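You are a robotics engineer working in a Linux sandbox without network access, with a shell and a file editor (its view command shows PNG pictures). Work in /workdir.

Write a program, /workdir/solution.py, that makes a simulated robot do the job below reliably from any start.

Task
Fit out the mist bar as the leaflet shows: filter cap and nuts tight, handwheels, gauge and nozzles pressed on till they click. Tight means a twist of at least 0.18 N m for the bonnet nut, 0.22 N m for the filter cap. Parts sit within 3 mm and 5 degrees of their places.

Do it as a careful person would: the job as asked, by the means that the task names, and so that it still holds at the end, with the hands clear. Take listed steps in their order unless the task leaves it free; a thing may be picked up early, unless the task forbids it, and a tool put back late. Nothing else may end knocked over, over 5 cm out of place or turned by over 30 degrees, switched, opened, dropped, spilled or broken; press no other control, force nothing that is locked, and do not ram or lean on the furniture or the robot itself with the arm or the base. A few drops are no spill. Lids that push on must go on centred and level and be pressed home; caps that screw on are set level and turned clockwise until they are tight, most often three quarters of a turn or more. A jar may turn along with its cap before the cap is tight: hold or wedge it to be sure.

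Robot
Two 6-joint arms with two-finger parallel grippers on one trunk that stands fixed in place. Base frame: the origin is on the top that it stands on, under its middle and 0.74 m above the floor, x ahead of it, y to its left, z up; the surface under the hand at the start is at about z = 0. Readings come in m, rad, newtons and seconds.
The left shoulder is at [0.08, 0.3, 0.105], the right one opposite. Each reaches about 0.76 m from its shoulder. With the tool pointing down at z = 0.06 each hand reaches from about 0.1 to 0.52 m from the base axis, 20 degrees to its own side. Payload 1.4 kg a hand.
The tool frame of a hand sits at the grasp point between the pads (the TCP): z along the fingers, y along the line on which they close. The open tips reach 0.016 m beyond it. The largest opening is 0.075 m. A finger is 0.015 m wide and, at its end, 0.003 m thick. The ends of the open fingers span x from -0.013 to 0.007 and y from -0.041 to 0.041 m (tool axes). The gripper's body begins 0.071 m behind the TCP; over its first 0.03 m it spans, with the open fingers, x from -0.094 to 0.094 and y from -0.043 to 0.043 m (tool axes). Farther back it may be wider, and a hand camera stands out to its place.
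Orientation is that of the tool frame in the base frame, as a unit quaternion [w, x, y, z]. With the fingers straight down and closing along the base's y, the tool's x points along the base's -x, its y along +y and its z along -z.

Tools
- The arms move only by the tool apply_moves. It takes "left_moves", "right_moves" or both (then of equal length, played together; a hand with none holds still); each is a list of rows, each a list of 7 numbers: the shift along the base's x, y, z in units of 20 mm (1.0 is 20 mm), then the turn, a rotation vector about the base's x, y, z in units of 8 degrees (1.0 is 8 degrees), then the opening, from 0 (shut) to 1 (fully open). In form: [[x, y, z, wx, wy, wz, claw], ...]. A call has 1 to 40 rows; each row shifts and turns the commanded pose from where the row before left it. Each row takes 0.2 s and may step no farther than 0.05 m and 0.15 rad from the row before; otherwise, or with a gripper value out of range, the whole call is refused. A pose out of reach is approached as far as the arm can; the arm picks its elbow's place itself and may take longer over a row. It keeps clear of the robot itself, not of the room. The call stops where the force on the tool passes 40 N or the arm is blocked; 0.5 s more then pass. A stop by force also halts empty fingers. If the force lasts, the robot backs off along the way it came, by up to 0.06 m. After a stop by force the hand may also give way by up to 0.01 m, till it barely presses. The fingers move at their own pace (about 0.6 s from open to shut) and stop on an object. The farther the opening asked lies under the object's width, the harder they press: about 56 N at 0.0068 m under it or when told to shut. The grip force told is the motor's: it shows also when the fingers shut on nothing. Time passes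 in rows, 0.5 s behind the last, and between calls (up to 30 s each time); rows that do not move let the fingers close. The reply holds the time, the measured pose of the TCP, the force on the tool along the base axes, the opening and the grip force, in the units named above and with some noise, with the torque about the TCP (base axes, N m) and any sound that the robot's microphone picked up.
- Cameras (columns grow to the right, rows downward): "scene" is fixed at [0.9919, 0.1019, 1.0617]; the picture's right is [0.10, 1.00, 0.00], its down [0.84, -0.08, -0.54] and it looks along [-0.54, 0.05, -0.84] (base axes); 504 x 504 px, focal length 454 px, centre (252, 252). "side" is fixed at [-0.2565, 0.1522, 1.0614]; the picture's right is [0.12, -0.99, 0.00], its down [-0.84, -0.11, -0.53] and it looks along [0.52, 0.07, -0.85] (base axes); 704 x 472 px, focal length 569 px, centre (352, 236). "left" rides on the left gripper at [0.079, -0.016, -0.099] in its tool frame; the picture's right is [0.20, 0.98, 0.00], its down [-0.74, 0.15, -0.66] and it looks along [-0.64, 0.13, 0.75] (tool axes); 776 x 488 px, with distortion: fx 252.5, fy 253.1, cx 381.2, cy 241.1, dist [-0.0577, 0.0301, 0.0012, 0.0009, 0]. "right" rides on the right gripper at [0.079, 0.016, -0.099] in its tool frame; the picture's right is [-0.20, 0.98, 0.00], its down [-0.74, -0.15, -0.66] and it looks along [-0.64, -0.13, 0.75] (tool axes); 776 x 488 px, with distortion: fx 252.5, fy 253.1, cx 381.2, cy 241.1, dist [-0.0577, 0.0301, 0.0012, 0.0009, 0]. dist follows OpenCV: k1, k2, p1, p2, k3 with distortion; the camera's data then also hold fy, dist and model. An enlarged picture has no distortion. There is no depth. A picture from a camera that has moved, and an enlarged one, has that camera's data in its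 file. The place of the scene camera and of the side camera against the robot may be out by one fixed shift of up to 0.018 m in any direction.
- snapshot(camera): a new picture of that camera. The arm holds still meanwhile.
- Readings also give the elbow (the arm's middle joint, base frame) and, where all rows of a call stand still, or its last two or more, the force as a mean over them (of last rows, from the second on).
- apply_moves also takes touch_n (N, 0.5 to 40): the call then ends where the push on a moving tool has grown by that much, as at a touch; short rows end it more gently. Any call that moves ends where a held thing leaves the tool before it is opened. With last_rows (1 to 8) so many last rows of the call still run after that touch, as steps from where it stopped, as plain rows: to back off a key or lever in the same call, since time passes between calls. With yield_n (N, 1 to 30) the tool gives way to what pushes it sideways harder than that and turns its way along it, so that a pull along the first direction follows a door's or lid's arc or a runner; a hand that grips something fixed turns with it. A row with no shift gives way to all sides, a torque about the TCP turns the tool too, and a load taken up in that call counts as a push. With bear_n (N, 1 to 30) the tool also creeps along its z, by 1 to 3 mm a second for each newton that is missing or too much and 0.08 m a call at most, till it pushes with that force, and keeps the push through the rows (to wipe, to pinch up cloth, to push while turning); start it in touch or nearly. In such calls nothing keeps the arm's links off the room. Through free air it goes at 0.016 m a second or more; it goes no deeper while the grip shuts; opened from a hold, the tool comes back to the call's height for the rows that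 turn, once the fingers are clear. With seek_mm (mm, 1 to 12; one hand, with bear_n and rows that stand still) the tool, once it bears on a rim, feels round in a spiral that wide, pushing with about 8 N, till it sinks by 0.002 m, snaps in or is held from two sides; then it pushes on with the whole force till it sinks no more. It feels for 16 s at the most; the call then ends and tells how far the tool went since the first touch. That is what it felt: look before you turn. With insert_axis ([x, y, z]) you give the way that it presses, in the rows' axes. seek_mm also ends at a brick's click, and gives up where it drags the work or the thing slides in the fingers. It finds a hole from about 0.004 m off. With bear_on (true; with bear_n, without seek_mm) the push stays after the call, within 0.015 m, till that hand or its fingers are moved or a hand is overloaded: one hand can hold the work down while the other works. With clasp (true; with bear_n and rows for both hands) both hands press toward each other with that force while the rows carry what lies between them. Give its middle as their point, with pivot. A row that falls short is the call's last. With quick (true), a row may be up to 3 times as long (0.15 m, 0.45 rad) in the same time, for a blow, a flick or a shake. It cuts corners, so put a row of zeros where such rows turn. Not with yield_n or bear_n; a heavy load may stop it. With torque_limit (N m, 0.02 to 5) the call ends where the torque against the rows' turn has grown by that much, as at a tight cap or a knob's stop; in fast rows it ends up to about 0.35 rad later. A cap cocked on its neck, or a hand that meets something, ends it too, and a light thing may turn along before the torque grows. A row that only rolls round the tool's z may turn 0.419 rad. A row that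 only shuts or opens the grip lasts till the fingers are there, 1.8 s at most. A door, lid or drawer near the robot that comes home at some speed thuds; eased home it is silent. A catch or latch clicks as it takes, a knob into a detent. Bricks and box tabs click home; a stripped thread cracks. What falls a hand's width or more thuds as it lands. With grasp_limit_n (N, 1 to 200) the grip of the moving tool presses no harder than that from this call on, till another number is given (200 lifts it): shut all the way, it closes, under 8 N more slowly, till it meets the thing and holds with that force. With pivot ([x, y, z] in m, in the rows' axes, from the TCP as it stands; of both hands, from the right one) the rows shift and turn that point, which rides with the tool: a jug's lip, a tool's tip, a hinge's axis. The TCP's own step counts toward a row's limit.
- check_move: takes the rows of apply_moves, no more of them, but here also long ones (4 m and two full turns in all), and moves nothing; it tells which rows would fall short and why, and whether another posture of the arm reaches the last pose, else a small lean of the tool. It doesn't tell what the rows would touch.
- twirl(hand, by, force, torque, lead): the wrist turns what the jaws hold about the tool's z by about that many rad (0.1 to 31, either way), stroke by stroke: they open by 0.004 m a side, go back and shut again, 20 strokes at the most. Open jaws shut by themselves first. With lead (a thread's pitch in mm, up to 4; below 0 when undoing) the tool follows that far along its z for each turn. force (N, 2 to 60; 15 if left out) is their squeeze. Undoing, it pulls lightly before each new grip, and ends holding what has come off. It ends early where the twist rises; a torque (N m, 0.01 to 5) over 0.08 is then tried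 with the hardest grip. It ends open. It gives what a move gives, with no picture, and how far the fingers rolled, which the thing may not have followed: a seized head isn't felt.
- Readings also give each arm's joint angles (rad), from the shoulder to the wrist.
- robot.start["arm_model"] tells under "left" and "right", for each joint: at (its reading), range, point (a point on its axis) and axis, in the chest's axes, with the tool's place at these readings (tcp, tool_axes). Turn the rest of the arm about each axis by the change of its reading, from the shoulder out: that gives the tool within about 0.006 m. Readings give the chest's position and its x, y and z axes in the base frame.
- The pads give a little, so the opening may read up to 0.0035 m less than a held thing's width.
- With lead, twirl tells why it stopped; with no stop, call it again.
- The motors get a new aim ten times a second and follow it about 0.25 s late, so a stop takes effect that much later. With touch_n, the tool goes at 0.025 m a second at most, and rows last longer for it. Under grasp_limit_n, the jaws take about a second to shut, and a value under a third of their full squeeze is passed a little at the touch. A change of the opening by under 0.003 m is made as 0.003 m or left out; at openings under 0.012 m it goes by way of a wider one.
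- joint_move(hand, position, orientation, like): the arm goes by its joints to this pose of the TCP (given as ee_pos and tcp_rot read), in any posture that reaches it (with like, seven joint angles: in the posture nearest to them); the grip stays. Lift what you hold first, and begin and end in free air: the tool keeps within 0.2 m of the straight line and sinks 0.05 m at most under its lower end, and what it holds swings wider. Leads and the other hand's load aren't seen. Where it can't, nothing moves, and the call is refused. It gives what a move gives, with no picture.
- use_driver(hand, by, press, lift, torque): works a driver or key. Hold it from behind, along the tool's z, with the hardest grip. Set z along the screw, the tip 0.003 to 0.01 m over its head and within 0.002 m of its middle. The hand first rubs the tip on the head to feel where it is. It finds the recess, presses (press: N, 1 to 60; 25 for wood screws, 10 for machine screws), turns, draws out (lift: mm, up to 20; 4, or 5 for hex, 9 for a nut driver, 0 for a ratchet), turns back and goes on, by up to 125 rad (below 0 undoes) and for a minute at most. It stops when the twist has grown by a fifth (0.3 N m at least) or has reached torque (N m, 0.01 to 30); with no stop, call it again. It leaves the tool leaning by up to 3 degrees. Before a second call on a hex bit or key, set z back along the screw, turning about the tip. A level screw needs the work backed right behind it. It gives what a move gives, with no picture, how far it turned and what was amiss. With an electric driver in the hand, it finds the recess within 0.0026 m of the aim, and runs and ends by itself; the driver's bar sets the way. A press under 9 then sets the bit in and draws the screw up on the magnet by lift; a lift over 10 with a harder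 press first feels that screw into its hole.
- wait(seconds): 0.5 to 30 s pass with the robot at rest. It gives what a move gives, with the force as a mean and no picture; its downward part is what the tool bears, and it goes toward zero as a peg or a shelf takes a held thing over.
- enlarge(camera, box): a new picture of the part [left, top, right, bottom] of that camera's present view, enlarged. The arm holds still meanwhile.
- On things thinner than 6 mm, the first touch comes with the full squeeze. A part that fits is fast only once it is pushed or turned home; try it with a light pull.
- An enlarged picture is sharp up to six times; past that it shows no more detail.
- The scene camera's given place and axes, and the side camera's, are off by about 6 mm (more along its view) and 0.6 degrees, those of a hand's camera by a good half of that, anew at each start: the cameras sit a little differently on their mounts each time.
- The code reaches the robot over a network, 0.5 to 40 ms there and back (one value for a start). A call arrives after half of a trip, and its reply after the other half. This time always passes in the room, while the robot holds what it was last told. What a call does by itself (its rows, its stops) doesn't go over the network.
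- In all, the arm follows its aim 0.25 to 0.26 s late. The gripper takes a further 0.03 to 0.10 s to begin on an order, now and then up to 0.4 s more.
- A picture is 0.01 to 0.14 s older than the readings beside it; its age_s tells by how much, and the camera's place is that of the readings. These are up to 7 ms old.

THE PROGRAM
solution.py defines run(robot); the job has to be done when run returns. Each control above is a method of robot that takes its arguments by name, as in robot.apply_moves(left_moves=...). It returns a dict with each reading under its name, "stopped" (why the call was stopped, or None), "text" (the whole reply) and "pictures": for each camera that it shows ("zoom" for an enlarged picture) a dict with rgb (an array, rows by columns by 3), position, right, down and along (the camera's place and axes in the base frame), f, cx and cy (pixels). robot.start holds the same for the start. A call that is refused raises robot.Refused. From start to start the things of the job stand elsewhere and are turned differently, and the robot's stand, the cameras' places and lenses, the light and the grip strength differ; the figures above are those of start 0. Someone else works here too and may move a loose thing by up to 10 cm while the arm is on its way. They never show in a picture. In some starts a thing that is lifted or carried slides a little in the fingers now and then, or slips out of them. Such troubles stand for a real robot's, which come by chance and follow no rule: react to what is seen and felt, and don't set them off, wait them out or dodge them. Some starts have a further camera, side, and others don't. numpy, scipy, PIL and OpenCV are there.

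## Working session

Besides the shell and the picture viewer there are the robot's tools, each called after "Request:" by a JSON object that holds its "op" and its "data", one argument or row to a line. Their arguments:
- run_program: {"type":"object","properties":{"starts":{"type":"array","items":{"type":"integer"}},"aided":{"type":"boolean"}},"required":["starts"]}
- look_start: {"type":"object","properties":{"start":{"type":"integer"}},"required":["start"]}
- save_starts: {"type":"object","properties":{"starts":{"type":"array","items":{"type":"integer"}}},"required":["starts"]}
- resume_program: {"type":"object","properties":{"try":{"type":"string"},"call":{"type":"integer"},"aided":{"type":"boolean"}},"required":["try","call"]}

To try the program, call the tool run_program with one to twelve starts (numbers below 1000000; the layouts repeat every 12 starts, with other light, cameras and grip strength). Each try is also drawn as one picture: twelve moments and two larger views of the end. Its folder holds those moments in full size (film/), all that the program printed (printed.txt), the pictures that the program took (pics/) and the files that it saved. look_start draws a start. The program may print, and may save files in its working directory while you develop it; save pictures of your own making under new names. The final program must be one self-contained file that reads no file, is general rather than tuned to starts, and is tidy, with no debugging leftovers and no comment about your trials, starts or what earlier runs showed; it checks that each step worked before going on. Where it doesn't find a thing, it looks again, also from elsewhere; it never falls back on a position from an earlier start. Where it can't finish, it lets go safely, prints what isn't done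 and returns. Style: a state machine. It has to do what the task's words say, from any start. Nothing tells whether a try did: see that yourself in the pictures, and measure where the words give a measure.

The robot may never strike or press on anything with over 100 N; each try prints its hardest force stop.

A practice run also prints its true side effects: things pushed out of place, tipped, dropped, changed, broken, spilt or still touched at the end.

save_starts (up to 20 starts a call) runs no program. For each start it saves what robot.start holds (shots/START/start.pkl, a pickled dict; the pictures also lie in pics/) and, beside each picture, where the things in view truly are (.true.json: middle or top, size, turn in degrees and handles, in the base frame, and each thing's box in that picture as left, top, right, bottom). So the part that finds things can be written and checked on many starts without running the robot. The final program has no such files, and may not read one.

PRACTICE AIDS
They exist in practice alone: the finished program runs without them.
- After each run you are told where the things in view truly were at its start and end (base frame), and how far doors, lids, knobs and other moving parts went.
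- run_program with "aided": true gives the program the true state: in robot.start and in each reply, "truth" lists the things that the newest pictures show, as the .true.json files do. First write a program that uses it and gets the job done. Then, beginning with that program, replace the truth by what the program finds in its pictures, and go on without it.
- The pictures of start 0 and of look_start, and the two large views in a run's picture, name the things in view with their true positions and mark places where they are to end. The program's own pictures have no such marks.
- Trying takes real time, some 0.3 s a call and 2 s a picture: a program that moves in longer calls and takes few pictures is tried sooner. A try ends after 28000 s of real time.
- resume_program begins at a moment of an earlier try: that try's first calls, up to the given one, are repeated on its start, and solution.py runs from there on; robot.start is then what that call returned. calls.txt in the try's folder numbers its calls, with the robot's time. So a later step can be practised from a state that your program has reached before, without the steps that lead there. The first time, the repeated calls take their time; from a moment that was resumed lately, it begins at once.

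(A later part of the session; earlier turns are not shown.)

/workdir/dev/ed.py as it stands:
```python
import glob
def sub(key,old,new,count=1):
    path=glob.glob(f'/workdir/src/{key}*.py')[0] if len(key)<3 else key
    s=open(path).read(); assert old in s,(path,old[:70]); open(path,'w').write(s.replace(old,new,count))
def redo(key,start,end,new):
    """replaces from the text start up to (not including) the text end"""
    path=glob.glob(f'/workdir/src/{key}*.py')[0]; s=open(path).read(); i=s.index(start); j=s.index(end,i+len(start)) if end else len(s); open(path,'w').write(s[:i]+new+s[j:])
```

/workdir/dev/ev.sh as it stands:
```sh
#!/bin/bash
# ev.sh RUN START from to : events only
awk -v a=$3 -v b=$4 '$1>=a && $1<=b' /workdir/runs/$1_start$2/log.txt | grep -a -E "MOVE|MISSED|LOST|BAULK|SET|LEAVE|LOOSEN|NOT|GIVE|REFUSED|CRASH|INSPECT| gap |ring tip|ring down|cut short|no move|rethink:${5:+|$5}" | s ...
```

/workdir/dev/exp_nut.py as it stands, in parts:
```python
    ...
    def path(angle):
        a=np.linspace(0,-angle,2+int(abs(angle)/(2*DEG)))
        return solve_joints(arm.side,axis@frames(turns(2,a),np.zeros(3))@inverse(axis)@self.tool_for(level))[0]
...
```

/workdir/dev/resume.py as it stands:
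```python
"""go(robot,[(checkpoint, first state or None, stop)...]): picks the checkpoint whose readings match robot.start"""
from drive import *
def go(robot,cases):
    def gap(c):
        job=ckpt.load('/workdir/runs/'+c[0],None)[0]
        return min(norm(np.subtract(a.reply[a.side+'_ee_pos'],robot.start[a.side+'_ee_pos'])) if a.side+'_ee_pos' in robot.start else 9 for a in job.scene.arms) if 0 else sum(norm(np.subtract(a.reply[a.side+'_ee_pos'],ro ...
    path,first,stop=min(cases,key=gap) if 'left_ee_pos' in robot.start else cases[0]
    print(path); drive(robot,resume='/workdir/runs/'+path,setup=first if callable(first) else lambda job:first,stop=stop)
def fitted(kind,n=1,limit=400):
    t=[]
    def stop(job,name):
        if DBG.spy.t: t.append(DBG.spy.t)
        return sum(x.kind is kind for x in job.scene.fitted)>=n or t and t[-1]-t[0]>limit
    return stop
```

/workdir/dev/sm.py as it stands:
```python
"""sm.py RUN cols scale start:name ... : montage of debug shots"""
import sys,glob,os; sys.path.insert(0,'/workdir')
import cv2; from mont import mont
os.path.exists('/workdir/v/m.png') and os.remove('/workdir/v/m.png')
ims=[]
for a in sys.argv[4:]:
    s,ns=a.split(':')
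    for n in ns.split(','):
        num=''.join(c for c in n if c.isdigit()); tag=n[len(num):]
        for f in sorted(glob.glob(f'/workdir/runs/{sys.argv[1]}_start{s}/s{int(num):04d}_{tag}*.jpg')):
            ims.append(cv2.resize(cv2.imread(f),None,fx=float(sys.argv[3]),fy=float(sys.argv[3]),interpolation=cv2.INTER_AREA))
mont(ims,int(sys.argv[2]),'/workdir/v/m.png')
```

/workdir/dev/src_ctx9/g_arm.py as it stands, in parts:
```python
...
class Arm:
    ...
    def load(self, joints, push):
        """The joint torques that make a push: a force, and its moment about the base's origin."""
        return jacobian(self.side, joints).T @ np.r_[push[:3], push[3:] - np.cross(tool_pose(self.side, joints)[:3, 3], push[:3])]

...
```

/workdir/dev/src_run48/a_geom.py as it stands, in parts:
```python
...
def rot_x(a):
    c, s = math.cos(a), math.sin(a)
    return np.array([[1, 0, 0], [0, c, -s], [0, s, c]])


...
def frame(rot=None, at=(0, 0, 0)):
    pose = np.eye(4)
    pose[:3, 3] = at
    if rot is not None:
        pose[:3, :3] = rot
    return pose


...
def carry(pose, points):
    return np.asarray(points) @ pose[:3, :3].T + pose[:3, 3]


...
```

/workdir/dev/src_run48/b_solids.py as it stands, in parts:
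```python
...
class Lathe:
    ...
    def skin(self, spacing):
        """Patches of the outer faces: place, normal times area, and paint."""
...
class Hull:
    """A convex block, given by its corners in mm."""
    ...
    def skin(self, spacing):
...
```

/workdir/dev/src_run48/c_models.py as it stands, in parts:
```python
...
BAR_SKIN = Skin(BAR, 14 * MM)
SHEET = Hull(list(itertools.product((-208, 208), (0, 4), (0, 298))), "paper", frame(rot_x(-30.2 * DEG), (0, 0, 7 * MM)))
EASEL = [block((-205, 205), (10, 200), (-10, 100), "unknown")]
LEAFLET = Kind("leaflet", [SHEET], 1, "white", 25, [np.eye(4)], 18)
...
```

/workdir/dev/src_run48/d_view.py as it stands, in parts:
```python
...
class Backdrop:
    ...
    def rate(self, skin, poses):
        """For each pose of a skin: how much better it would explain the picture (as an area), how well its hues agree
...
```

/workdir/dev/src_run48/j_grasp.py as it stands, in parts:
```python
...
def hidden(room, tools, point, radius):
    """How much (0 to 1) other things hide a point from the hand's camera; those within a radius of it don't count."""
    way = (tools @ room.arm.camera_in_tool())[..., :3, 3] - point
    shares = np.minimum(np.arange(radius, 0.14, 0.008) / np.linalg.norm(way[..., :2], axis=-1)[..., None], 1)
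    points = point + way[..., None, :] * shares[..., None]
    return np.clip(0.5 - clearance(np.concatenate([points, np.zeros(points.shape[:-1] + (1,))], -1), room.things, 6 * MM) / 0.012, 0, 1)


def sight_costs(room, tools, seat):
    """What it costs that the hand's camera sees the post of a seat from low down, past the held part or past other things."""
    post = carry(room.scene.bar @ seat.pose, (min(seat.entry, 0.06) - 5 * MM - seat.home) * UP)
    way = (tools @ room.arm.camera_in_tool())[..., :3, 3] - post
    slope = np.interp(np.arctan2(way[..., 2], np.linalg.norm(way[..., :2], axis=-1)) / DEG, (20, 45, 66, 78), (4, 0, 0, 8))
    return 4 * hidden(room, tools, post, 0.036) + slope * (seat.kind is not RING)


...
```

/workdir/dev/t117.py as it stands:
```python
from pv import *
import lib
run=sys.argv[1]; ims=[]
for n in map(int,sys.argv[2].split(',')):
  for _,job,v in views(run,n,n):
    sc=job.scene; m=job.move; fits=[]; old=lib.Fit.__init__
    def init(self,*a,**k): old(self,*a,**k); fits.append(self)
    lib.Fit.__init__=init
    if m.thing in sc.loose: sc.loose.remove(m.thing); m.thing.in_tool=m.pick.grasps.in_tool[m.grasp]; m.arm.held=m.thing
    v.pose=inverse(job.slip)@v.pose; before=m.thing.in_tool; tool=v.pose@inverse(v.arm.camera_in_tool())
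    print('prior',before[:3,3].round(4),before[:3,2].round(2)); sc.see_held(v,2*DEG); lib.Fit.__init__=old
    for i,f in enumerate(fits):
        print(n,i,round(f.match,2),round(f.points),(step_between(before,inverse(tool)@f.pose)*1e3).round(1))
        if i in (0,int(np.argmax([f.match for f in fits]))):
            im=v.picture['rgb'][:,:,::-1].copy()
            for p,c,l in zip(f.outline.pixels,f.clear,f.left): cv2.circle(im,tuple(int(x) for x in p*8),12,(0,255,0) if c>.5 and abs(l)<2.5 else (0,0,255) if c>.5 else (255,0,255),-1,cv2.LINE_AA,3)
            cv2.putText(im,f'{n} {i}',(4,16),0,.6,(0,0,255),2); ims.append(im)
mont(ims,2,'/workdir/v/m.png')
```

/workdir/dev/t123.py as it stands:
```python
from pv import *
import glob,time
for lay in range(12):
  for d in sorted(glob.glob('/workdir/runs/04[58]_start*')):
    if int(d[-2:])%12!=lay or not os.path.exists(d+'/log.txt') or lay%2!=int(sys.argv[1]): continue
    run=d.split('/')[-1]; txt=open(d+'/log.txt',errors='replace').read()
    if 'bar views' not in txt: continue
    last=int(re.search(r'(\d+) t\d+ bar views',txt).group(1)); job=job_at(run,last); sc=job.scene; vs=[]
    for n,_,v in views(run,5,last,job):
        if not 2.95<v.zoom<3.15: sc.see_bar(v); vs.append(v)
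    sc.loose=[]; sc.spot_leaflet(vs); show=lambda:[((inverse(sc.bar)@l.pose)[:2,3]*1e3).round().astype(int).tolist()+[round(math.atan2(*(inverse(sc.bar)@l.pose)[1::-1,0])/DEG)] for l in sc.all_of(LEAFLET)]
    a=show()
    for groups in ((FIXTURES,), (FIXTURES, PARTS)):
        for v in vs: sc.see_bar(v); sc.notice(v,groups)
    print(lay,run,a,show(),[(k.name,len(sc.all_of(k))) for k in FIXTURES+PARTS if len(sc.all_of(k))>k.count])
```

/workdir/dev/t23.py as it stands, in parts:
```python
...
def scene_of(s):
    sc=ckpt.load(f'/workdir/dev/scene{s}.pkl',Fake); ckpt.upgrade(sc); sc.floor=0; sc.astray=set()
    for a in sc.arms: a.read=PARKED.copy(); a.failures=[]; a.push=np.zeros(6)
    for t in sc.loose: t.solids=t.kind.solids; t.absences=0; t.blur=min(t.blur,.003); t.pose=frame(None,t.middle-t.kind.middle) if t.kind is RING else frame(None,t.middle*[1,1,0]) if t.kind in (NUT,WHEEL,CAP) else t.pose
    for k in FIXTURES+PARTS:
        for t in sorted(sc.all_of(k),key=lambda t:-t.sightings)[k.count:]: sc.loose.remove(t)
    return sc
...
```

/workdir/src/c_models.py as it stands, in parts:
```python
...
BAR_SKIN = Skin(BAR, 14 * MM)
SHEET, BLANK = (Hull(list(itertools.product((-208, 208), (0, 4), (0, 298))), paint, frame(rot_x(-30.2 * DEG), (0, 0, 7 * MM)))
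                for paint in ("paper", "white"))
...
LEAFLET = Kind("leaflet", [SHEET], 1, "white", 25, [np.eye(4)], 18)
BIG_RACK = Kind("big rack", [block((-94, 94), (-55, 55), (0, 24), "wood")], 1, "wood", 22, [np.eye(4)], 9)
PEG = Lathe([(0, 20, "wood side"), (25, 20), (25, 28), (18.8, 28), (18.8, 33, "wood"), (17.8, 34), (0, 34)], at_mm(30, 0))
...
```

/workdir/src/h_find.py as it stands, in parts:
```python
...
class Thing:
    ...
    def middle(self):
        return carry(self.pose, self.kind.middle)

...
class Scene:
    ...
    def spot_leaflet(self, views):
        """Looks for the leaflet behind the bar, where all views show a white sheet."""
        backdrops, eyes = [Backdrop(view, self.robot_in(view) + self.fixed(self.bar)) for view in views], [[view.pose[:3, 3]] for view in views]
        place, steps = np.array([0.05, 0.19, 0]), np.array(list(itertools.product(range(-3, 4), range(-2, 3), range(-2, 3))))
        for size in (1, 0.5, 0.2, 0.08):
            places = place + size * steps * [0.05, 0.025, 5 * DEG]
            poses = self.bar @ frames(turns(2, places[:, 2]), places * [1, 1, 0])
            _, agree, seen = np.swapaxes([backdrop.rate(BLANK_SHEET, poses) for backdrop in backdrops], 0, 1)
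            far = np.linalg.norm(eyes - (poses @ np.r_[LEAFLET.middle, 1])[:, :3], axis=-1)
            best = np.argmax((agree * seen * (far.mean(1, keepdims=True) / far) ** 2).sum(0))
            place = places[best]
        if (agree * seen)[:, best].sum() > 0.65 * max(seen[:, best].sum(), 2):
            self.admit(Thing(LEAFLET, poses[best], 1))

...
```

```bash
cd /workdir; cat > /tmp/e3.py <<'EOF'
import sys; sys.path.insert(0,'/workdir/dev')
from ed import *
redo('c','SHEET, BLANK = ','EASEL = ','''SHEET = Hull(list(itertools.product((-208, 208), (0, 4), (0, 298))), "paper", frame(rot_x(-30.2 * DEG), (0, 0, 7 * MM)))
''')
sub('c','''BIG_RACK = ''','''LEAFLET.skin.paint[:] = PAINT["white"]  # its drawings may be of any hue, but only the white tells where it is
BIG_RACK = ''')
sub('h','rate(BLANK_SHEET, poses)','rate(LEAFLET.skin, poses)')
EOF
python /tmp/e3.py; cd dev; cat ckpt.py; (python t123.py 0 > /tmp/a0.txt 2>&1 &  python t123.py 1 > /tmp/a1.txt 2>&1; wait); sort -n /tmp/a0.txt /tmp/a1.txt | cut -c1-140
```

```text
"""Pickles job state, keeping the identity of module constants."""
import pickle,lib,numpy as np
def table():
    t={}
    for k in lib.FIXTURES+lib.PARTS: t['k'+k.name]=k; t['s'+k.name]=k.solids
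    for i,st in enumerate(lib.STEPS):
        for j,s in enumerate(st): t[f'seat{i}{j}']=s
    return t
def station(d):
    o=lib.Station.__new__(lib.Station); o.__dict__.update(d); o.grasps.__dict__.setdefault('ways',np.zeros((1,4))); o.tools=o.pose@o.grasps.tools(o.skew); return o
def save(obj,path):
    ids={id(v):k for k,v in table().items()}
    class P(pickle.Pickler):
        def persistent_id(s,o):
            if id(o) in ids: return ids[id(o)]
            if type(o).__name__=='Spy' or getattr(o,'__name__','')=='Fake': return 'robot'
            if isinstance(o,lib.View) or (callable(o) and type(o).__name__=='function' and '<locals>' in o.__qualname__): return 'none'
            if isinstance(o,np.ndarray) and o.dtype==np.uint8 and o.ndim==3: return 'img%d,%d'%o.shape[:2]
            if isinstance(o,lib.Grasps) and len(o.in_tool)>1:
                for k in lib.PARTS:
                    if lib.grasps_of(k) is o: return 'g'+k.name
        def reducer_override(s,o):
            if isinstance(o,lib.Station): return station,({k:v for k,v in o.__dict__.items() if k not in('tools','arm')},),{'arm':o.arm}
            return NotImplemented
    P(open(path,'wb')).dump(obj)
def load(path,robot=None):
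    t=table()
    class U(pickle.Unpickler):
        def persistent_load(s,k):
            if k=='robot': return robot
            if k=='none': return None
            if k.startswith('img'): return np.zeros((*map(int,k[3:].split(',')),3),np.uint8)
            if k[0]=='g': return lib.grasps_of(t['k'+k[1:]])
            return t[k]
    o=U(open(path,'rb')).load()
    job=o[0] if isinstance(o,tuple) else None
    if job is not None and hasattr(job,'scene'): upgrade(job.scene)
    return o
def upgrade(sc):
    c=sc.calibration
    if len(c.state)==35:
        c.state=np.insert(c.state,[19,35],.0035); D=np.insert(np.insert(c.doubt,[19,35],0,0),[19,35],0,1); D[19,19]=D[36,36]=.0015**2; c.doubt=D
    for a in sc.arms:
        if 'play' in a.__dict__: a.lag=a.__dict__.pop('play')/(np.array([3.5,1,.4,1,1,1.6])*1e-3)
0 045_start36 [[117, 190, -3]] [[129, 192, -2]] []
0 048_start48 [[125, 192, -2]] [[129, 194, -2]] []
1 045_start37 [[85, 200, 3]] [[85, 201, 2]] []
1 048_start49 [[90, 198, 4]] [[83, 202, 2]] []
2 045_start38 [[25, 186, 2]] [[21, 187, 2]] [('bonnet nut', 7)]
2 048_start50 [[25, 183, 2]] [[31, 185, 2]] []
3 045_start39 [[46, 200, 3]] [[33, 204, 0]] []
3 048_start51 [[46, 197, 4]] [[38, 204, 0]] []
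4 045_start40 [[81, 188, 6]] [[76, 192, 4]] []
4 048_start52 [[85, 192, 6]] [[77, 192, 4]] []
5 045_start41 [[40, 193, 1]] [[47, 193, 1]] []
5 048_start53 [[44, 193, 1]] [[43, 194, 1]] []
6 045_start42 [[43, 202, 3]] [[38, 204, 2]] []
6 048_start54 [[40, 200, 3]] [[38, 203, 2]] []
7 045_start43 [[56, 148, -3]] [[50, 149, -4]] []
7 048_start55 [[54, 147, -3]] [[50, 149, -4]] []
8 045_start44 [[41, 178, 1]] [[36, 183, -2]] []
8 048_start56 [[40, 177, 0]] [[36, 181, -2]] []
9 045_start45 [[39, 195, -4]] [[34, 196, -3]] []
9 048_start57 [[30, 195, -4]] [[34, 197, -3]] []
10 048_start58 [[71, 181, -2]] [[65, 184, -3]] []
11 045_start47 [[46, 165, 3]] [[40, 172, 0]] []
11 048_start59 [[46, 166, 2]] [[40, 172, 0]] []
```

```bash
cd /workdir; sed -n 423,448p runs/048_start49/calls.txt | awk '{printf "%s %s; ",$1,$4}'; echo; python - <<'EOF'
import pickle
L=pickle.load(open('/workdir/runs/048_start49/log.pkl','rb'))['log']
for e in L:
    if e['name']=='check_move' and (423<=e['n']<=448 or 1019<=e['n']<=1036): print(e['n'],len(list(e['args'].values())[0]),str(e['r'].get('text'))[:230].replace('\n',' '))
EOF
grep -a MOVE runs/048_start49/log.txt | awk '$1>=440&&$1<=450||$1>=1030&&$1<=1040' | cut -c1-150; cat src/g_arm.py | sed -n '/^class Arm/,$p'
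```

```text
423 enlarge; 424 joint_move; 425 apply_moves; 426 check_move; 427 joint_move; 428 apply_moves; 429 check_move; 430 apply_moves; 431 joint_move; 432 apply_moves; 433 check_move; 434 joint_move; 435 apply_moves; 436 check_move; 437 joint_move; 438 apply_moves; 439 check_move; 440 joint_move; 441 apply_moves; 442 check_move; 443 joint_move; 444 apply_moves; 445 check_move; 446 apply_moves; 447 enlarge; 448 check_move; 
426 34 left hand would fall short: row 30, 31, 32, 33, 34 (row 30: the arm would meet the robot's body; short by 0.009 m and 0.0 rad; no clear posture reaches the last pose from here)
429 27 left hand would fall short: row 26 (row 26: the arm would meet the robot's body; short by 0.004 m and 0.0 rad; no clear posture reaches the last pose from here)
433 27 right hand would fall short: row 23, 24, 25, 26 (row 23: the arm would meet the robot's body; short by 0.006 m and 0.0 rad; no clear posture reaches the last pose from here; it does with the tool turned by [-0.244, -0.349, -0.314]
436 25 left hand would fall short: row 23, 24, 25 (row 23: the arm would meet the robot's body; short by 0.005 m and 0.0 rad; no clear posture reaches the last pose from here; it does with the tool turned by [0.349, 0.384, 0.087] rad abo
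439 29 right hand would fall short: row 24, 25, 26, 27, 28 (row 24: the arm would meet the robot's body; short by 0.004 m and 0.0 rad; no clear posture reaches the last pose from here)
442 27 left hand would fall short: row 25, 26, 27 (row 25: the arm would meet the robot's body; short by 0.006 m and 0.0 rad; no clear posture reaches the last pose from here)
445 24 every row is in reach
448 7 every row is in reach
1019 9 left hand would fall short: row 7, 8 (row 7: the arm would meet the robot's body; short by 0.004 m and 0.0 rad; no clear posture reaches the last pose from here; it does with the tool turned by [-0.035, 0.262, 0.017] rad about the
1022 14 left hand would fall short: row 3, 4, 6 (row 3: the arm would meet the robot's body; short by 0.001 m and 0.105 rad; no clear posture reaches the last pose from here; it does with the tool turned by [-0.244, 0.07, 0.035] rad about
1025 32 left hand would fall short: row 23, 24, 25, 26, 27, 28, 29, 30, 31, 32 (row 23: the arm would meet the robot's body; short by 0.009 m and 0.07 rad; no clear posture reaches the last pose from here; it does with the tool turned by 
1028 24 left hand would fall short: row 10, 11, 12, 13, 14, 17 (row 10: the arm would meet the robot's body; short by 0.005 m and 0.087 rad; another posture of the arm reaches the last pose)
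1031 34 left hand would fall short: row 32, 33, 34 (row 32: the arm would meet the robot's body; short by 0.005 m and 0.0 rad; no clear posture reaches the last pose from here; it does with the tool turned by [0.017, 0.192, 0.175] rad abo
1034 16 every row is in reach
442 t741 MOVE cartridge [53.7 170.8 29. ] left tilt -15 h [0. 0. 37.5] skew 0 cost 10.2 seat [70. 0. 40.5]
1031 t1958 MOVE handwheel [149. 265.9 7.5] left tilt -30 h [0. 0. 12.7] skew 0 cost 11.6 table [160.5 83.8 0. ]
class Arm:
    """One arm. Poses and joint angles are the true ones as far as the calibration knows them; the aim that is
    sent to the motors leads them by each joint's sag, friction and play."""

    def __init__(self, robot, side, calibration):
        self.robot, self.side, self.calibration = robot, side, calibration
        self.lens = robot.start["pictures"][side]
        self.read, self.lag = None, np.zeros(6)
        self.stickiness, self.push = np.ones(6), np.zeros(6)
        self.take(robot.start)
        self.aim, self.opening, self.adrift, self.heard = self.read.copy(), OPEN, False, ""
        self.mount = inverse(tool_pose(side, self.read)) @ picture_pose(self.lens)
        self.held, self.failures = None, []

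    def take(self, reply):
        """Keeps the readings of a reply."""
        side, sign = self.side, -SIDES[self.side]
        q = reply[side + "_joint angles"]
        rough = np.array([sign * q[0], q[1], q[3], q[4], sign * (q[5] - math.pi / 2), sign * q[6]])
        slopes = jacobian(side, rough)[:3]
        read = rough + slopes.T @ np.linalg.solve(slopes @ slopes.T + 0.12 ** 2 * np.eye(3), reply[side + "_ee_pos"] - tool_pose(side, rough)[:3, 3])
        if self.read is not None:
            self.lag = np.clip(self.lag - (read - self.read) / np.maximum(self.play(), 0.4 * MM), -1, 1)
        self.read, self.gap = read, reply[side + "_finger_gap"]
        self.wrench = np.r_[reply[side + "_contact_force"], reply[side + "_torque"]]
        self.reply = reply

    def play(self, state=None):
        """How far each joint stays behind its reading once it moves; `lag` is the share of that which is taken up."""
        return np.r_[self.calibration.of(self.side, state)[16], PLAY[1:]]

    def bias(self, torques, state=None):
        """How far the joints are beyond their readings when they bear these torques."""
        own = self.calibration.of(self.side, state)
        return own[:6] + np.r_[0, own[12:16], 0] * torques

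    def true(self, reading, state=None):
        read, lag = reading
        return read + lag * self.play(state) + self.bias(gravity(self.side, read), state)

    @property
    def joints(self):
        return self.read + self.lag * self.play() + self.bias(gravity(self.side, self.read) - torques_for(self.side, self.read, self.push))

    @property
    def pose(self):
        return tool_pose(self.side, self.joints)

    def camera_in_tool(self, state=None):
        return stepped(self.mount, self.calibration.of(self.side, state)[6:12])

    def camera(self, reading, state=None):
        return tool_pose(self.side, self.true(reading, state)) @ self.camera_in_tool(state)

    def row(self, step):
        return np.r_[step / np.repeat([0.02, 8 * DEG], 3), self.opening / OPEN].tolist()

    def rows_to(self, aims):
        rows, last = [], self.aim
        for aim in aims:
            span = step_between(*tool_pose(self.side, np.array([last, aim])))
            count = 1 + int(max(norm(span[:3]) / 0.042, norm(span[3:]) / 0.13, np.abs(aim - last).max() / 0.2))
            poses = tool_pose(self.side, np.linspace(last, aim, count + 1))
            rows += [self.row(step_between(a, b)) for a, b in itertools.pairwise(poses)]
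            last = aim
        return rows

    def solve(self, poses):
        """The joint angles for tool poses, and how far inside the motors' ranges they are (below 0: out of reach)."""
        joints, beyond = solve_joints(self.side, poses)
        return joints, self.inside(joints) - beyond

    def inside(self, joints):
        reading = joints - self.bias(0)
        return np.minimum(reading - LOWEST, HIGHEST - reading).min(-1)

    def raised(self, tools, by):
        """Tool poses so much higher. With the arm nearly stretched they swing up about its shoulder, to stay within reach."""
        joints, far = self.solve(tools)[0], np.linalg.norm(tools[..., :2, 3] - shoulder(self.side)[:2], axis=-1) - LINKS[1, 0]
        swung = by * np.interp(joints[..., 2], (0.9, 1.3), (1, 0))
        joints[..., 1] -= swung / far
        return frames(np.eye(3), np.multiply.outer(by - swung, UP)) @ tool_pose(self.side, joints)

    def anchor(self):
        """Tells the motors their aim outright, as after a call that was cut short it is unknown."""
        pose = tool_pose(self.side, self.aim)
        turn = np.roll(Rotation.from_matrix(pose[:3, :3]).as_quat(), 1)
        with contextlib.suppress(self.robot.Refused):
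            self.take(self.robot.joint_move(hand=self.side, position=pose[:3, 3].tolist(), orientation=turn.tolist(),
                                            like=self.reply[self.side + "_joint angles"]))
            self.adrift = False

    def send(self, aims, opening=None, **options):
        """Plays aims (joint angles as read) as rows. Tells whether all of them were played."""
        if self.adrift:
            self.anchor()
        aims = np.clip(aims, LOWEST - [0, 0, 0.07, 0, 0, 0], HIGHEST)
        self.opening = self.opening if opening is None else float(np.clip(opening, 0, OPEN))
        rows, self.aim = self.rows_to(aims), aims[-1]
        for first in range(0, len(rows), 40):
            reply = self.robot.apply_moves(**{self.side + "_moves": rows[first:first + 40]}, **options)
            self.take(reply)
            self.heard += " ".join(line for line in reply["text"].splitlines() if "heard" in line)
            if reply["stopped"] or "out of reach" in reply["text"]:
                note('cut short:', reply['stopped'], [l for l in reply['text'].splitlines() if 'reach' in l])  #D
                self.aim, self.adrift, self.push = self.read.copy(), True, np.zeros(6)
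                return False
        return True

    def rows_of(self, legs):
        """The joint angles, row by row, along legs: each is a path of joint angles and its pace in metres a row."""
        goals = [self.joints]
        for path, pace in legs:
            goals += list(eased(self.side, np.r_[goals[-1:], np.atleast_2d(path)], pace))
        return np.array(goals)

    def leads(self, goals, pushes):
        """The aims that take the joints through some goals while the tool pushes, and for the last of them each joint's
        friction, the way it goes and the angle at which it took that way."""
        aims, last, turned, way, slack = [], goals[0], goals[0], np.zeros(6), -self.lag
        for goal, push in zip(goals[1:], pushes):
            moved = np.abs(goal - last) > 1.5 * MM
            turned = np.where(moved & (np.sign(goal - last) != way), last, turned)
            way, last = np.where(moved, np.sign(goal - last), way), np.where(moved, goal, last)
            slack = np.where(way == 0, slack, way)
            load = torques_for(self.side, goal, push)
            borne = gravity(self.side, goal) - load
            aims.append(goal - self.bias(borne) + SAG + slack * self.play() + way * self.friction(borne) + load / STIFFNESS)
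        return aims, self.friction(borne), way, turned

    def reaches(self, *legs):
        """Asks the robot whether it would follow some legs without meeting itself."""
        if self.adrift:
            self.anchor()
        aims = np.array(self.leads(self.rows_of(legs), itertools.repeat(np.zeros(6)))[0])
        poses = tool_pose(self.side, np.r_[[self.aim], aims[::-(1 + len(aims) // 40)][::-1]])
        rows = [self.row(step_between(a, b)) for a, b in itertools.pairwise(poses)]
        return "every row is in reach" in self.robot.check_move(**{self.side + "_moves": rows})["text"]

    def follow(self, *legs, rest=2, free=True, push=(0,) * 6, **options):
        """Goes along legs while its push (a force, and its moment about the base's origin) changes to the one given.
        In free air it learns the joints' friction."""
        goals, push = list(self.rows_of(legs)), np.array(push, float)
        ramp = 1 + int(norm(push[:3] - self.push[:3]) / 3)
        goals += goals[-1:] * max(ramp + 1 - len(goals), 0)
        aims, friction, way, turned = self.leads(goals, [self.push + (push - self.push) * min(row / ramp, 1) for row in range(1, len(goals))])
        self.push = push
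        played = self.send(aims + aims[-1:] * rest + [aims[-1] - way * friction], **options)
        short = (goals[-1] - self.joints) * (np.abs(goals[-1] - turned) > 12 * MM) * np.abs(way)
        note('   short', short * 1e3, 'way', way.astype(int), 'free' if free else '') if VERBOSE else 0  #D
        if played and free and goals[-1][2] > 1.1 and legs and legs[-1][1] < FAST:
            self.stickiness = np.clip(self.stickiness * (1 + 0.08 * way * np.clip(short, -8 * MM, 8 * MM) / friction), 0.7, 1.4)
        return played

    def exerted(self):  #D
        return np.linalg.lstsq(jacobian(self.side, self.joints).T, STIFFNESS * (self.aim - self.read - SAG), rcond=1e-3)[0]  #D
  #D
    def dip(self, point, depth):
        """Lowers a point of the tool by the shoulder joint alone, step by step till it is there or stands on something.
        The other joints stick and keep it on its way."""
        top, first, slope = carry(self.pose, point)[2], self.joints[1], -self.slopes(point)[2, 1]
        friction, aim = self.friction(gravity(self.side, self.read))[1], self.aim.copy()
        aim[1] = self.read[1] + SAG[1] + 0.7 * friction
        for _ in range(16):
            sunk = top - carry(self.pose, point)[2]
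            wrist_gave, shoulder_lags = (self.joints[1] - first) * slope - sunk, ((aim - self.read - SAG)[1] - 1.25 * friction) * slope
            if depth - sunk < 0.6 * MM or wrist_gave > 1.3 * MM or shoulder_lags > 3 * MM:
                break
            aim[1] += np.clip(0.85 * (depth - sunk), 1.2 * MM, 3 * MM) / slope
            if not self.send([aim] * 2):
                return
        note('   dip', depth * 1e3, 'left', (depth - sunk) * 1e3, 'gave', wrist_gave * 1e3, 'calls', _, 'lead', (aim - self.read - SAG)[1] / friction)  #D
        aim[1] = self.read[1] + SAG[1]
        self.send([aim])

    def friction(self, torques):
        """By how much the aim has to lead each joint to move it while it bears these torques."""
        return (FRICTION + FRICTION_PER_LOAD * np.abs(torques)) * self.stickiness

    def doubt_in_height(self, tool):
        """By how much the shoulder's friction may leave the tool above or below a pose."""
        joints = self.solve(tool)[0]
        return 2 * MM + self.friction(gravity(self.side, joints))[1] * abs(jacobian(self.side, joints)[2, 1]) / 2

    def slopes(self, point):
        """How a point of the tool moves with each joint."""
        slopes = jacobian(self.side, self.joints)
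        return slopes[:3] + np.cross(slopes[3:].T, self.pose[:3, :3] @ point).T

    def line_to(self, pose, start=None):
        """The joint angles along a straight line to a pose of the tool."""
        start = self.pose if start is None else start
        span = step_between(start, pose)
        count = 1 + int(max(norm(span[:3]) / 0.004, norm(span[3:]) / 0.04))
        return solve_joints(self.side, np.array([stepped(start, span * (i + 1) / count) for i in range(count)]))[0]

    def go(self, pose, pace=0.015, **options):
        return self.follow((self.line_to(pose), pace), **options)

    def unswung(self, pose, point):
        """A pose, leaned a little about a point of the tool where that spares a move of the base joint, which moves coarsely."""
        swing, wrist, pivot = self.joints[0], carry(pose, -TCP), carry(pose, point)
        sideways = np.array([-math.sin(swing), math.cos(swing), 0])
        axis = np.cross(wrist - pivot, sideways)
        lean = -axis * ((wrist - shoulder(self.side)) @ sideways) / (axis @ axis)
        return frame(rot_vec(lean), pivot) @ shifted(pose, -pivot) if norm(lean) < 1.3 * DEG else pose

    def nudge(self, point, goal, within):
        """Turns the wrist, which moves more finely than the arm, till a dip would take a point of the tool to a goal."""
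        misses = [np.inf] * 2
        for _ in range(6):
            slopes, miss = self.slopes(point)[:, [1, 3, 4]], goal - carry(self.pose, point)
            turn = np.linalg.solve(slopes.T @ slopes + 0.01 ** 2 * np.eye(3), slopes.T @ miss)[1:]
            misses.append(norm(miss - slopes[:, 0] * miss[2] / slopes[2, 0]))
            if misses[-1] < within or misses[-1] > 0.9 * misses[-3] > 2 * within:
                break
            if not self.follow((self.joints + np.r_[0, 0, 0, np.clip(turn, -0.03, 0.03), 0], FAST)):
                break
        return misses[-1] < within

    def creep(self, point, goal):
        """Lowers a point of the tool to a goal by small joint moves of the shoulder and the wrist, as rows make the
        nearly stretched arm jump. Tells whether it got there."""
        for _ in range(40):
            slopes, miss = self.slopes(point)[:, [1, 3, 4]], goal - carry(self.pose, point)
            lengths = np.linalg.norm(slopes, axis=0)
            left = np.maximum(np.linalg.solve(slopes.T @ slopes + 0.02 ** 2 * np.eye(3), slopes.T @ miss) * lengths, [0, -1, -1])
            note('   creep', miss * 1e3, left * 1e3, self.read[1:5] * 1e3, (self.aim - self.read)[1:5] * 1e3)  #D
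            if np.abs(left).max() < 1.5 * MM or (self.aim - self.read)[1] > 0.08:
                break
            step = np.sign(left) * np.clip(0.3 * np.abs(left), MM, 4 * MM) * (np.abs(left) > MM)
            self.aim = self.aim + np.eye(6)[:, [1, 3, 4]] @ (step / lengths)
            self.anchor()
        return np.abs(left).max() < 4 * MM

    def grip(self, opening, **options):
        """Works the fingers while the arm stands still."""
        self.send([self.aim] * 3, opening, **options)

    def look(self, points=None, margin=0.01, closest=6):
        """A picture from the hand, enlarged on some points (`closest` times at most) if any are given."""
        height, width = self.lens["rgb"].shape[:2]
        reading = (self.read, self.lag)
        pose = self.camera(reading)
        low, high = np.zeros(2), np.array([width, height], float)
        if points is not None:
            local = carry(inverse(pose), np.atleast_2d(points))
            depth = np.maximum(local[:, 2:], 0.03)
            slope = np.clip(local[:, :2] / depth, -1.5, 1.5)
            square = (slope ** 2).sum(1, keepdims=True)
            k1, k2 = self.lens["dist"][:2]
            pixels = slope * (1 + k1 * square + k2 * square ** 2) * self.lens["f"] + [self.lens["cx"], self.lens["cy"]]
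            rim = margin / depth * self.lens["f"]
            first, last = (pixels - rim).min(0), (pixels + rim).max(0)
            half = high / 2 * np.clip(((last - first) / high).max(), 1 / closest, 1)
            middle = np.clip((first + last) / 2, half, high - half)
            low, high = np.maximum(middle - half, 0), np.minimum(middle + half, high)
        reply = self.robot.enlarge(camera=self.side, box=[*map(float, low), *map(float, high)])
        view = View(reply["pictures"]["zoom"], pose)
        view.arm, view.reading, view.gap, view.zoom = self, reading, self.gap, width / (high - low)[0]
        return view


def pushing(point, force):
    """A downward push at a point."""
    return -force * np.r_[UP, np.cross(point, UP)]


def eased(side, path, pace):
    """The rows that lead along a path of joint angles, beginning and ending gently."""
    travel = np.linalg.norm(np.diff(tool_pose(side, path)[:, :3, 3], axis=0), axis=1)
    along = np.r_[0, np.cumsum(np.maximum(travel, 0.3 * np.linalg.norm(np.diff(path, axis=0), axis=1)) + 1e-9)]
    count = math.ceil(along[-1] / pace) + 2 * (along[-1] > pace)
    steps = np.minimum(np.minimum(np.arange(count) + 1, count - np.arange(count)), 3)
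    return np.array([np.interp(np.cumsum(steps) / steps.sum() * along[-1], along, angles) for angles in path.T]).T


def picture_pose(picture):
    axes = np.c_[picture["right"], picture["down"], picture["along"]]
    return frame(Rotation.from_matrix(axes).as_matrix(), picture["position"])
```

```bash
cd /workdir; awk '$1>=1033 && $1<=1098' runs/048_start56/log.txt | grep -v " > \| F \|again\|creep\| bar " | cut -c1-130 | sed 's/ t[0-9]* / /' | head -70 | awk 'NR<=48'; python dev/sm.py 048 4 0.5 56:1040,1054h,1056h,1058h,1064h,1070h,1074h,1082h
```

```text
1033 seat 0.59 82 [0.6 0.8 -0.1]
1033 fitted 1 0.791 87.1 [-0.2 0.4 -0.1 3.5 3.8 0. ]
1033 INSPECT handwheel felt True seen True [-0.4 -0.2 -0.1] [0.2 0.2] 
1033 FITTED handwheel
1033 MOVE gauge [628.8 81.2 24.1] left tilt 45 h [0. 0. 40.8] skew 0 cost 9.33 seat [-67. 0. 40.5]
1038 seen [-3.5 3.2 -0.7] slip [-0. -0. -5.4] arm off [5.2 -2.8 4.8 -0.1 -11.9 0.3]
1039 near [0.4 0.1 6. ] for 11.2
1044    dip 5.97 left -3.95 gave -0.263 calls 5 lead 0.814
1045 down [-0.7 0.5 -3.9] [0.2 0.3 0.1]
1046 gap 40.6 width 41.6 force 51.1 [0.2 -0. 0.4 -0.2 -0.6 0. ]
1048 held 1 0.66 90 [0.9 -0.5 0.9 1.5 -14. -1.8] False
1048 sight  
1052 held 1 0.94 45 [0.7 0.1 -0.3 -7.3 -5.7 6.7] False
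1052 seat 0 0 [0. 0. 0.]
1052 sight [-0.8 -4. 19.8 2.2 -0.4] 
1054 held 1 0 0 [-0. 0. -0. -0. 0. -0.] False
1054 seat 0 0 [0. 0. 0.]
1054 sight [-1.8 -2.3 13.8 22.8 -0.4] 
1056 held 1 0 0 [0. 0. -0. 0. -0. 0.] False
1056 seat 0 0 [0. 0. 0.]
1056 sight [-1.6 -1.8 12. 24.2 0. ] 
1058 held 1 0 0 [-0. 0. -0. 0. 0. -0.] False
1058 seat 0 0 [0. 0. 0.]
1058 sight [-3.3 -1.2 14.1 24.8 -5.1] 
1058 BAULK
1059 rethink: cost 13.1 16.6
1062 held 1 0.87 42 [0.2 -0.1 -0.4 -5.1 6. 4.2] False
1062 seat 0 0 [0. 0. 0.]
1062 sight [-4.5 0.8 21.4 18. -2.3] 
1064 held 1 0.84 37 [1. -0.1 -1. 4.7 -1.7 -3.8] False
1064 seat 0 0 [0. 0. 0.]
1064 sight [-2. 0.7 21.1 -1.4 4.9] 
1064 BAULK
1065 rethink: cost 18.1 21.1
1068 held 1 0.78 45 [-0.9 -0.8 1.2 2.5 2. -5.8] False
1068 seat 0 0 [0. 0. 0.]
1068 sight [1.9 -0.7 27.7 -2.4 3.6] 
1070 held 3 0.81 19 [-1.9 1. -8.2 -16.2 103.5 18.2] False
1070 seat 0 0 [0. 0. 0.]
1070 sight [-5.8 -0.9 21.3 118.7 -19.3] 
1071 rethink: cost 23.7 26.1
1074 held 1 0 0 [0. 0. -0. 0. -0. 0.] False
1074 seat 0 0 [0. 0. 0.]
1074 sight [-5.2 -0.5 14.3 32.1 15. ] 
1074 BAULK
1075 rethink: cost 28.7 31.7
1078 held 1 0 0 [0. -0. -0. 0. -0. 0.] False
1078 seat 0 0 [0. 0. 0.]
```

View /workdir/v/m.png

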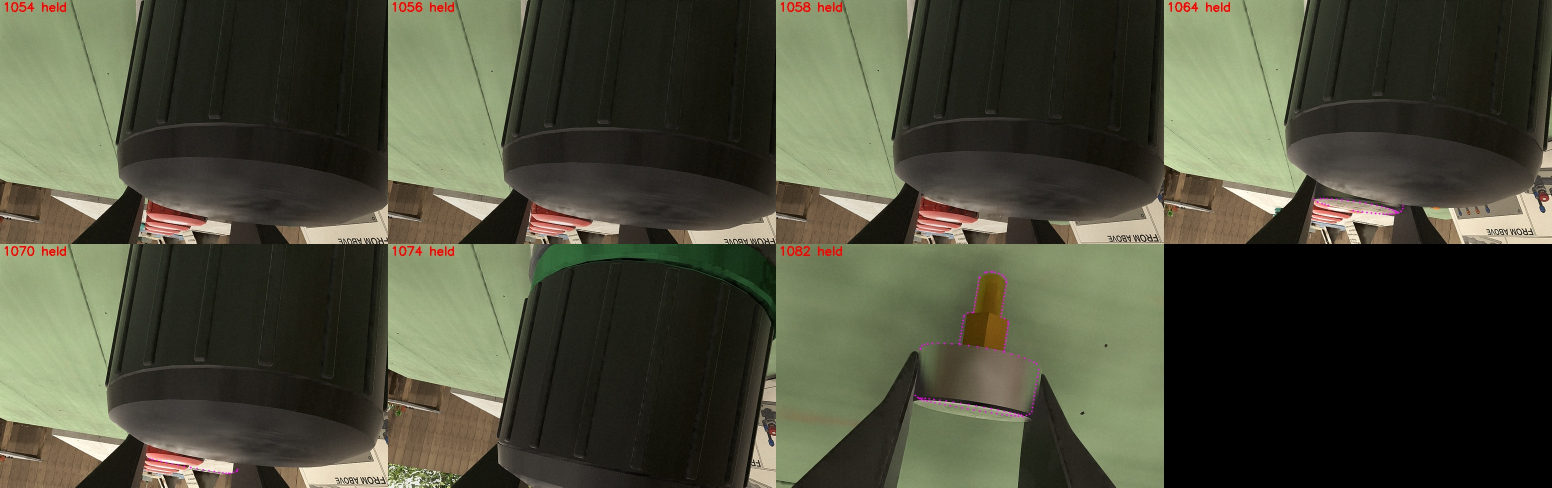

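```bash
cd /workdir; cat > /tmp/e4.py <<'EOF'
import sys; sys.path.insert(0,'/workdir/dev')
from ed import *
redo('j','def sight_costs','    way = (tools','''def sight_costs(room, tools, seat):
    """What it costs that the hand's camera sees the post of a seat from low down or past the held part, or either of them
    past other things."""
    heights = np.array([min(seat.entry, 0.06) - 5 * MM, seat.entry + 5 * MM + seat.kind.middle[2]]) - seat.home
    post, part = carry(room.scene.bar @ seat.pose, np.outer(heights, UP))
''')
sub('j','return 4 * hidden(room, tools, post, 0.036) + slope','return 4 * hidden(room, tools, post, 0.036) + 5 * hidden(room, tools, part, 0.036) + slope')
EOF
python /tmp/e4.py; for c in "51 72 100" "51 1222 1246" "56 1296 1340" "58 1160 1182"; do set -- $c; echo "== $c"; bash dev/ev.sh 048 $1 $2 $3 " down | held | dip " | cut -c1-120; done
```

```text
== 51 72 100
72 MOVE filter screen [564 -21. 31. ] right tilt 30 cost 2 seat [-135.  0. 40]
79 MOVE filter screen [572 -20 31. ] left tilt 37 cost 2 seat [-135.  0. 40]
90    dip 13 left 3 gave 1 calls 3 lead 0.568
91 down [1 -1 8] [-0 -1. -0]
91 MISSED
94 MOVE filter screen [563 -18 31. ] right tilt 30 cost 2 seat [-135.  0. 40]
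== 51 1222 1246
1230 INSPECT orange nozzle felt True seen True [0 -0 1. ] [-0 0] TRUE [-8. 12.] z[ 35. 115.] yaw -63 tilt
1230 MOVE blue nozzle [564 -787 9] right tilt -33 skew -48 cost 10 table [185 -718.  0. ]
1239    dip 9 left 16 gave 8 calls 1 lead 0.738
1240 down [2 -2 15] [-1. -1 -0. ]
1240 MISSED
1243 MOVE blue nozzle [560 -784 9] right tilt -35 skew -47 cost 13 table [212 -593 0. ]
== 56 1296 1340
1307 INSPECT orange nozzle felt True seen True [-0 -0 0] [0 0] TRUE [-3.  2.] z[ 35. 115.] yaw -90 tilt 0
1307 MOVE orange nozzle [579 -723 9] right tilt 135 skew 38 cost 34 table [212 -628 7]
1315    dip 16 left 11 gave 5 calls 1 lead 0.336
1316 down [4 -3 20] [-1 -1 0. ]
1316 MISSED
1319 MOVE orange nozzle [577 -723 9] right tilt 136 skew 40 cost 24 table [187 -624 7]
1326    dip 14 left 10 gave 3 calls 1 lead 0.455
1327 down [3 -0 10] [-0 -1 0]
1327 MISSED
1330 MOVE orange nozzle [578 -723 9] right tilt 133 skew 40 cost 32 table [187 -727 7]
== 58 1160 1182
1171 INSPECT orange nozzle felt True seen True [-0 0. 0] [-0 -0] TRUE [-0.  3.] z[ 35. 115.] yaw 97 tilt 
1171 MOVE orange nozzle [575 -321 9] right tilt 112 cost 12 table [453 -362 7]
1177    dip 13 left 8 gave 2 calls 1 lead 0.437
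1178 down [3. -0. 9] [-0. -1. 0.]
1178 MISSED
1181 MOVE orange nozzle [574 -321 9] right tilt 135 cost 14 table [353 -507 7]
```

```bash
cd /workdir; ls runs/048_start48/c115*; cat > solution.py <<'EOF'
import sys; sys.path.insert(0,'/workdir/dev')
from resume import *
def run(robot): go(robot,[('048_start48/c1155_look_back.pkl',None,fitted(GAUGE,1,600))])
EOF
```

```text
runs/048_start48/c1155_look_back.pkl
```

Request:
{"op": "resume_program", "data": {
  "try": "048_start48",
  "call": 1155,
  "aided": true
}}

```text
start 48: the program ran to its end; ended at 2570 s after 128 calls; force stops 0; side effects: none; picture: runs/049_start48/film.png
truly, at the start (base frame, m): valve cartridge middle [0.51, 0.036, 0.029], turned -9.0 degrees; valve cartridge middle [0.272, 0.087, 0.029], turned 44.0 degrees; valve cartridge middle [0.351, -0.147, 0.029], turned -65.0 degrees; valve cartridge middle [0.368, -0.069, 0.029], turned 32.0 degrees; filter screen middle [0.367, 0.513, 0.031], turned -134.0 degrees; sealing ring middle [0.75, 0.312, 0.031], turned -146.0 degrees; bonnet nut middle [0.292, 0.164, 0.008], turned -31.0 degrees; red handwheel middle [0.285, 0.283, 0.008], turned 165.0 degrees; blue mist nozzle middle [0.189, 0.042, 0.009], turned 128.0 degrees; bonnet nut middle [0.221, 0.127, 0.008], turned 142.0 degrees; red handwheel middle [0.522, 0.398, 0.008], turned 20.0 degrees; orange mist nozzle middle [0.415, -0.02, 0.009], turned -139.0 degrees; bonnet nut middle [0.155, -0.032, 0.008], turned -79.0 degrees; red handwheel middle [0.428, 0.277, 0.008], turned 141.0 degrees; orange mist nozzle middle [0.22, -0.012, 0.009], turned -20.0 degrees; bonnet nut middle [0.136, 0.209, 0.008], turned 161.0 degrees
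truly, at the end (base frame, m): valve cartridge middle [0.318, 0.036, 0.069], turned 72.0 degrees; valve cartridge middle [0.417, 0.135, 0.069], turned 53.0 degrees; valve cartridge middle [0.368, 0.085, 0.069], turned 25.0 degrees; valve cartridge middle [0.467, 0.184, 0.069], turned -179.0 degrees; filter screen middle [0.562, 0.28, 0.071], turned -115.0 degrees; sealing ring middle [0.563, 0.279, 0.069], turned -147.0 degrees; bonnet nut middle [0.467, 0.184, 0.065], turned -35.0 degrees; red handwheel middle [0.467, 0.184, 0.096], turned -166.0 degrees; blue mist nozzle middle [0.189, 0.042, 0.009], turned 128.0 degrees; bonnet nut middle [0.368, 0.085, 0.065], turned 76.0 degrees; red handwheel middle [0.318, 0.036, 0.096], turned 100.0 degrees; orange mist nozzle middle [0.415, -0.02, 0.009], turned -139.0 degrees; bonnet nut middle [0.417, 0.134, 0.065], turned 87.0 degrees; red handwheel middle [0.368, 0.085, 0.096], turned -70.0 degrees; orange mist nozzle middle [0.22, -0.012, 0.009], turned -20.0 degrees; bonnet nut middle [0.318, 0.035, 0.065], turned 176.0 degrees
048_start48/c1155_look_back.pkl
```

```bash
cd /workdir; bash dev/ev.sh 049 48 0 9999 "FITTED| put down| held " | cut -c1-120
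```

```text
1155 NOT THERE
1160 MOVE gauge [408 -240 23] right tilt -29 skew 13 cost 10 table [293. 182 0. ]
1165 NOT THERE
1170 MOVE gauge [408 -240 23] right tilt -25 skew 13 cost 10 table [239 164 0. ]
1175 NOT THERE
1180 MOVE gauge [560 480 23] left tilt 142 cost 15 table [376 318 20]
1191 gap 40 width 41 [-0. -0. 0 0. -0. -0. ]
1193 held 1 0 58 [-1 -0 0 -15 29 -11] False
1195 held 3 0 27 [1 -1 4. -33 -100 -31] True
1201 put down [-2. -0 -0]
1205 MOVE gauge [380. 341 20] left tilt 52 cost 10 seat [-67. 0. 40]
1215 gap 40 width 41 [0 -0 0 -1 -0 0]
1217 held 1 0 73 [0 -0 -2 1 9. -1] True
1220 held 1 0 31 [0 -0 -1 2 27 -3] False
1222 held 3 0 41 [-0 -0 -0 9 -104 -5] False
1223 rethink: cost 11 17.8
1226 held 1 0 38 [0 -0 -0 1 18 -2] False
1228 held 1 0 41 [0 0. -0 0 12 -0] False
1228 BAULK
1229 rethink: cost 15 19.8
1232 held 2 0 39 [-1 0 2.  6 -153 0] False
1232 BAULK
1233 rethink: cost 19 23.9
1236 held 1 0 59 [0 -0 -0 1 9 -1] False
1238 held 3 0 53 [-1 0 1 8. -164 0] False
1239 rethink: cost 8 27.4
1242 held 1 0 58 [0 -0 -0 2. 2 -2] False
1244 held 1 0 50 [-2 0 -0 -0 -24. 1] False
1267 held 1 0 37 [0 1. 0 -19 22 21] False
1271 INSPECT gauge felt False seen True [0 0 2] [-0 -0. ] 
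1283 INSPECT gauge felt True seen True [0 0 1] [0 -0] 
1283 FITTED gauge
```

```bash
cd /workdir; cd dev; python t117.py 049_start48 1217,1222,1238 2>&1 | tail -20
```

```text
prior [0.025  0.     0.0302] [-0.79  0.   -0.61]
1217 0 0.54 66 [  0.4   0.   -1.5  -3.7 -24.    5. ]
1217 1 0.58 74 [ 2.6 -0.2 -3.4  2.   7.8 -1.9]
1217 2 0.54 59 [  1.5   0.2  -0.5 -10.5  29.1  23. ]
1217 3 0.55 62 [  1.5   0.2  -0.5 -10.8  31.3  23.2]
prior [ 0.0275 -0.0002  0.027 ] [-0.8  0.  -0.6]
1222 0 0.39 28 [ 0.6 -0.1 -1.3  0.9 38.9 -1.3]
1222 1 0.31 28 [ 0.8 -0.1 -1.7  2.9 60.1 -4.4]
1222 2 0.43 37 [ -0.4  -0.   -0.1   7.3 -91.2  -4.1]
1222 3 0.35 29 [ 0.3 -0.  -0.9 -4.1  6.   3.5]
prior [ 0.0281 -0.0002  0.0257] [-0.82  0.   -0.57]
1238 0 0.49 43 [ -1.4   0.3   1.7  -3.9 -65.    5.4]
1238 1 0.48 42 [ -1.8   0.3   2.   -4.2 -74.5   6.5]
1238 2 0.54 55 [  -1.5    0.1    1.5    9.6 -151.7   -1.4]
1238 3 0.48 41 [ -1.7   0.3   1.9  -4.3 -72.1   6.3]
```

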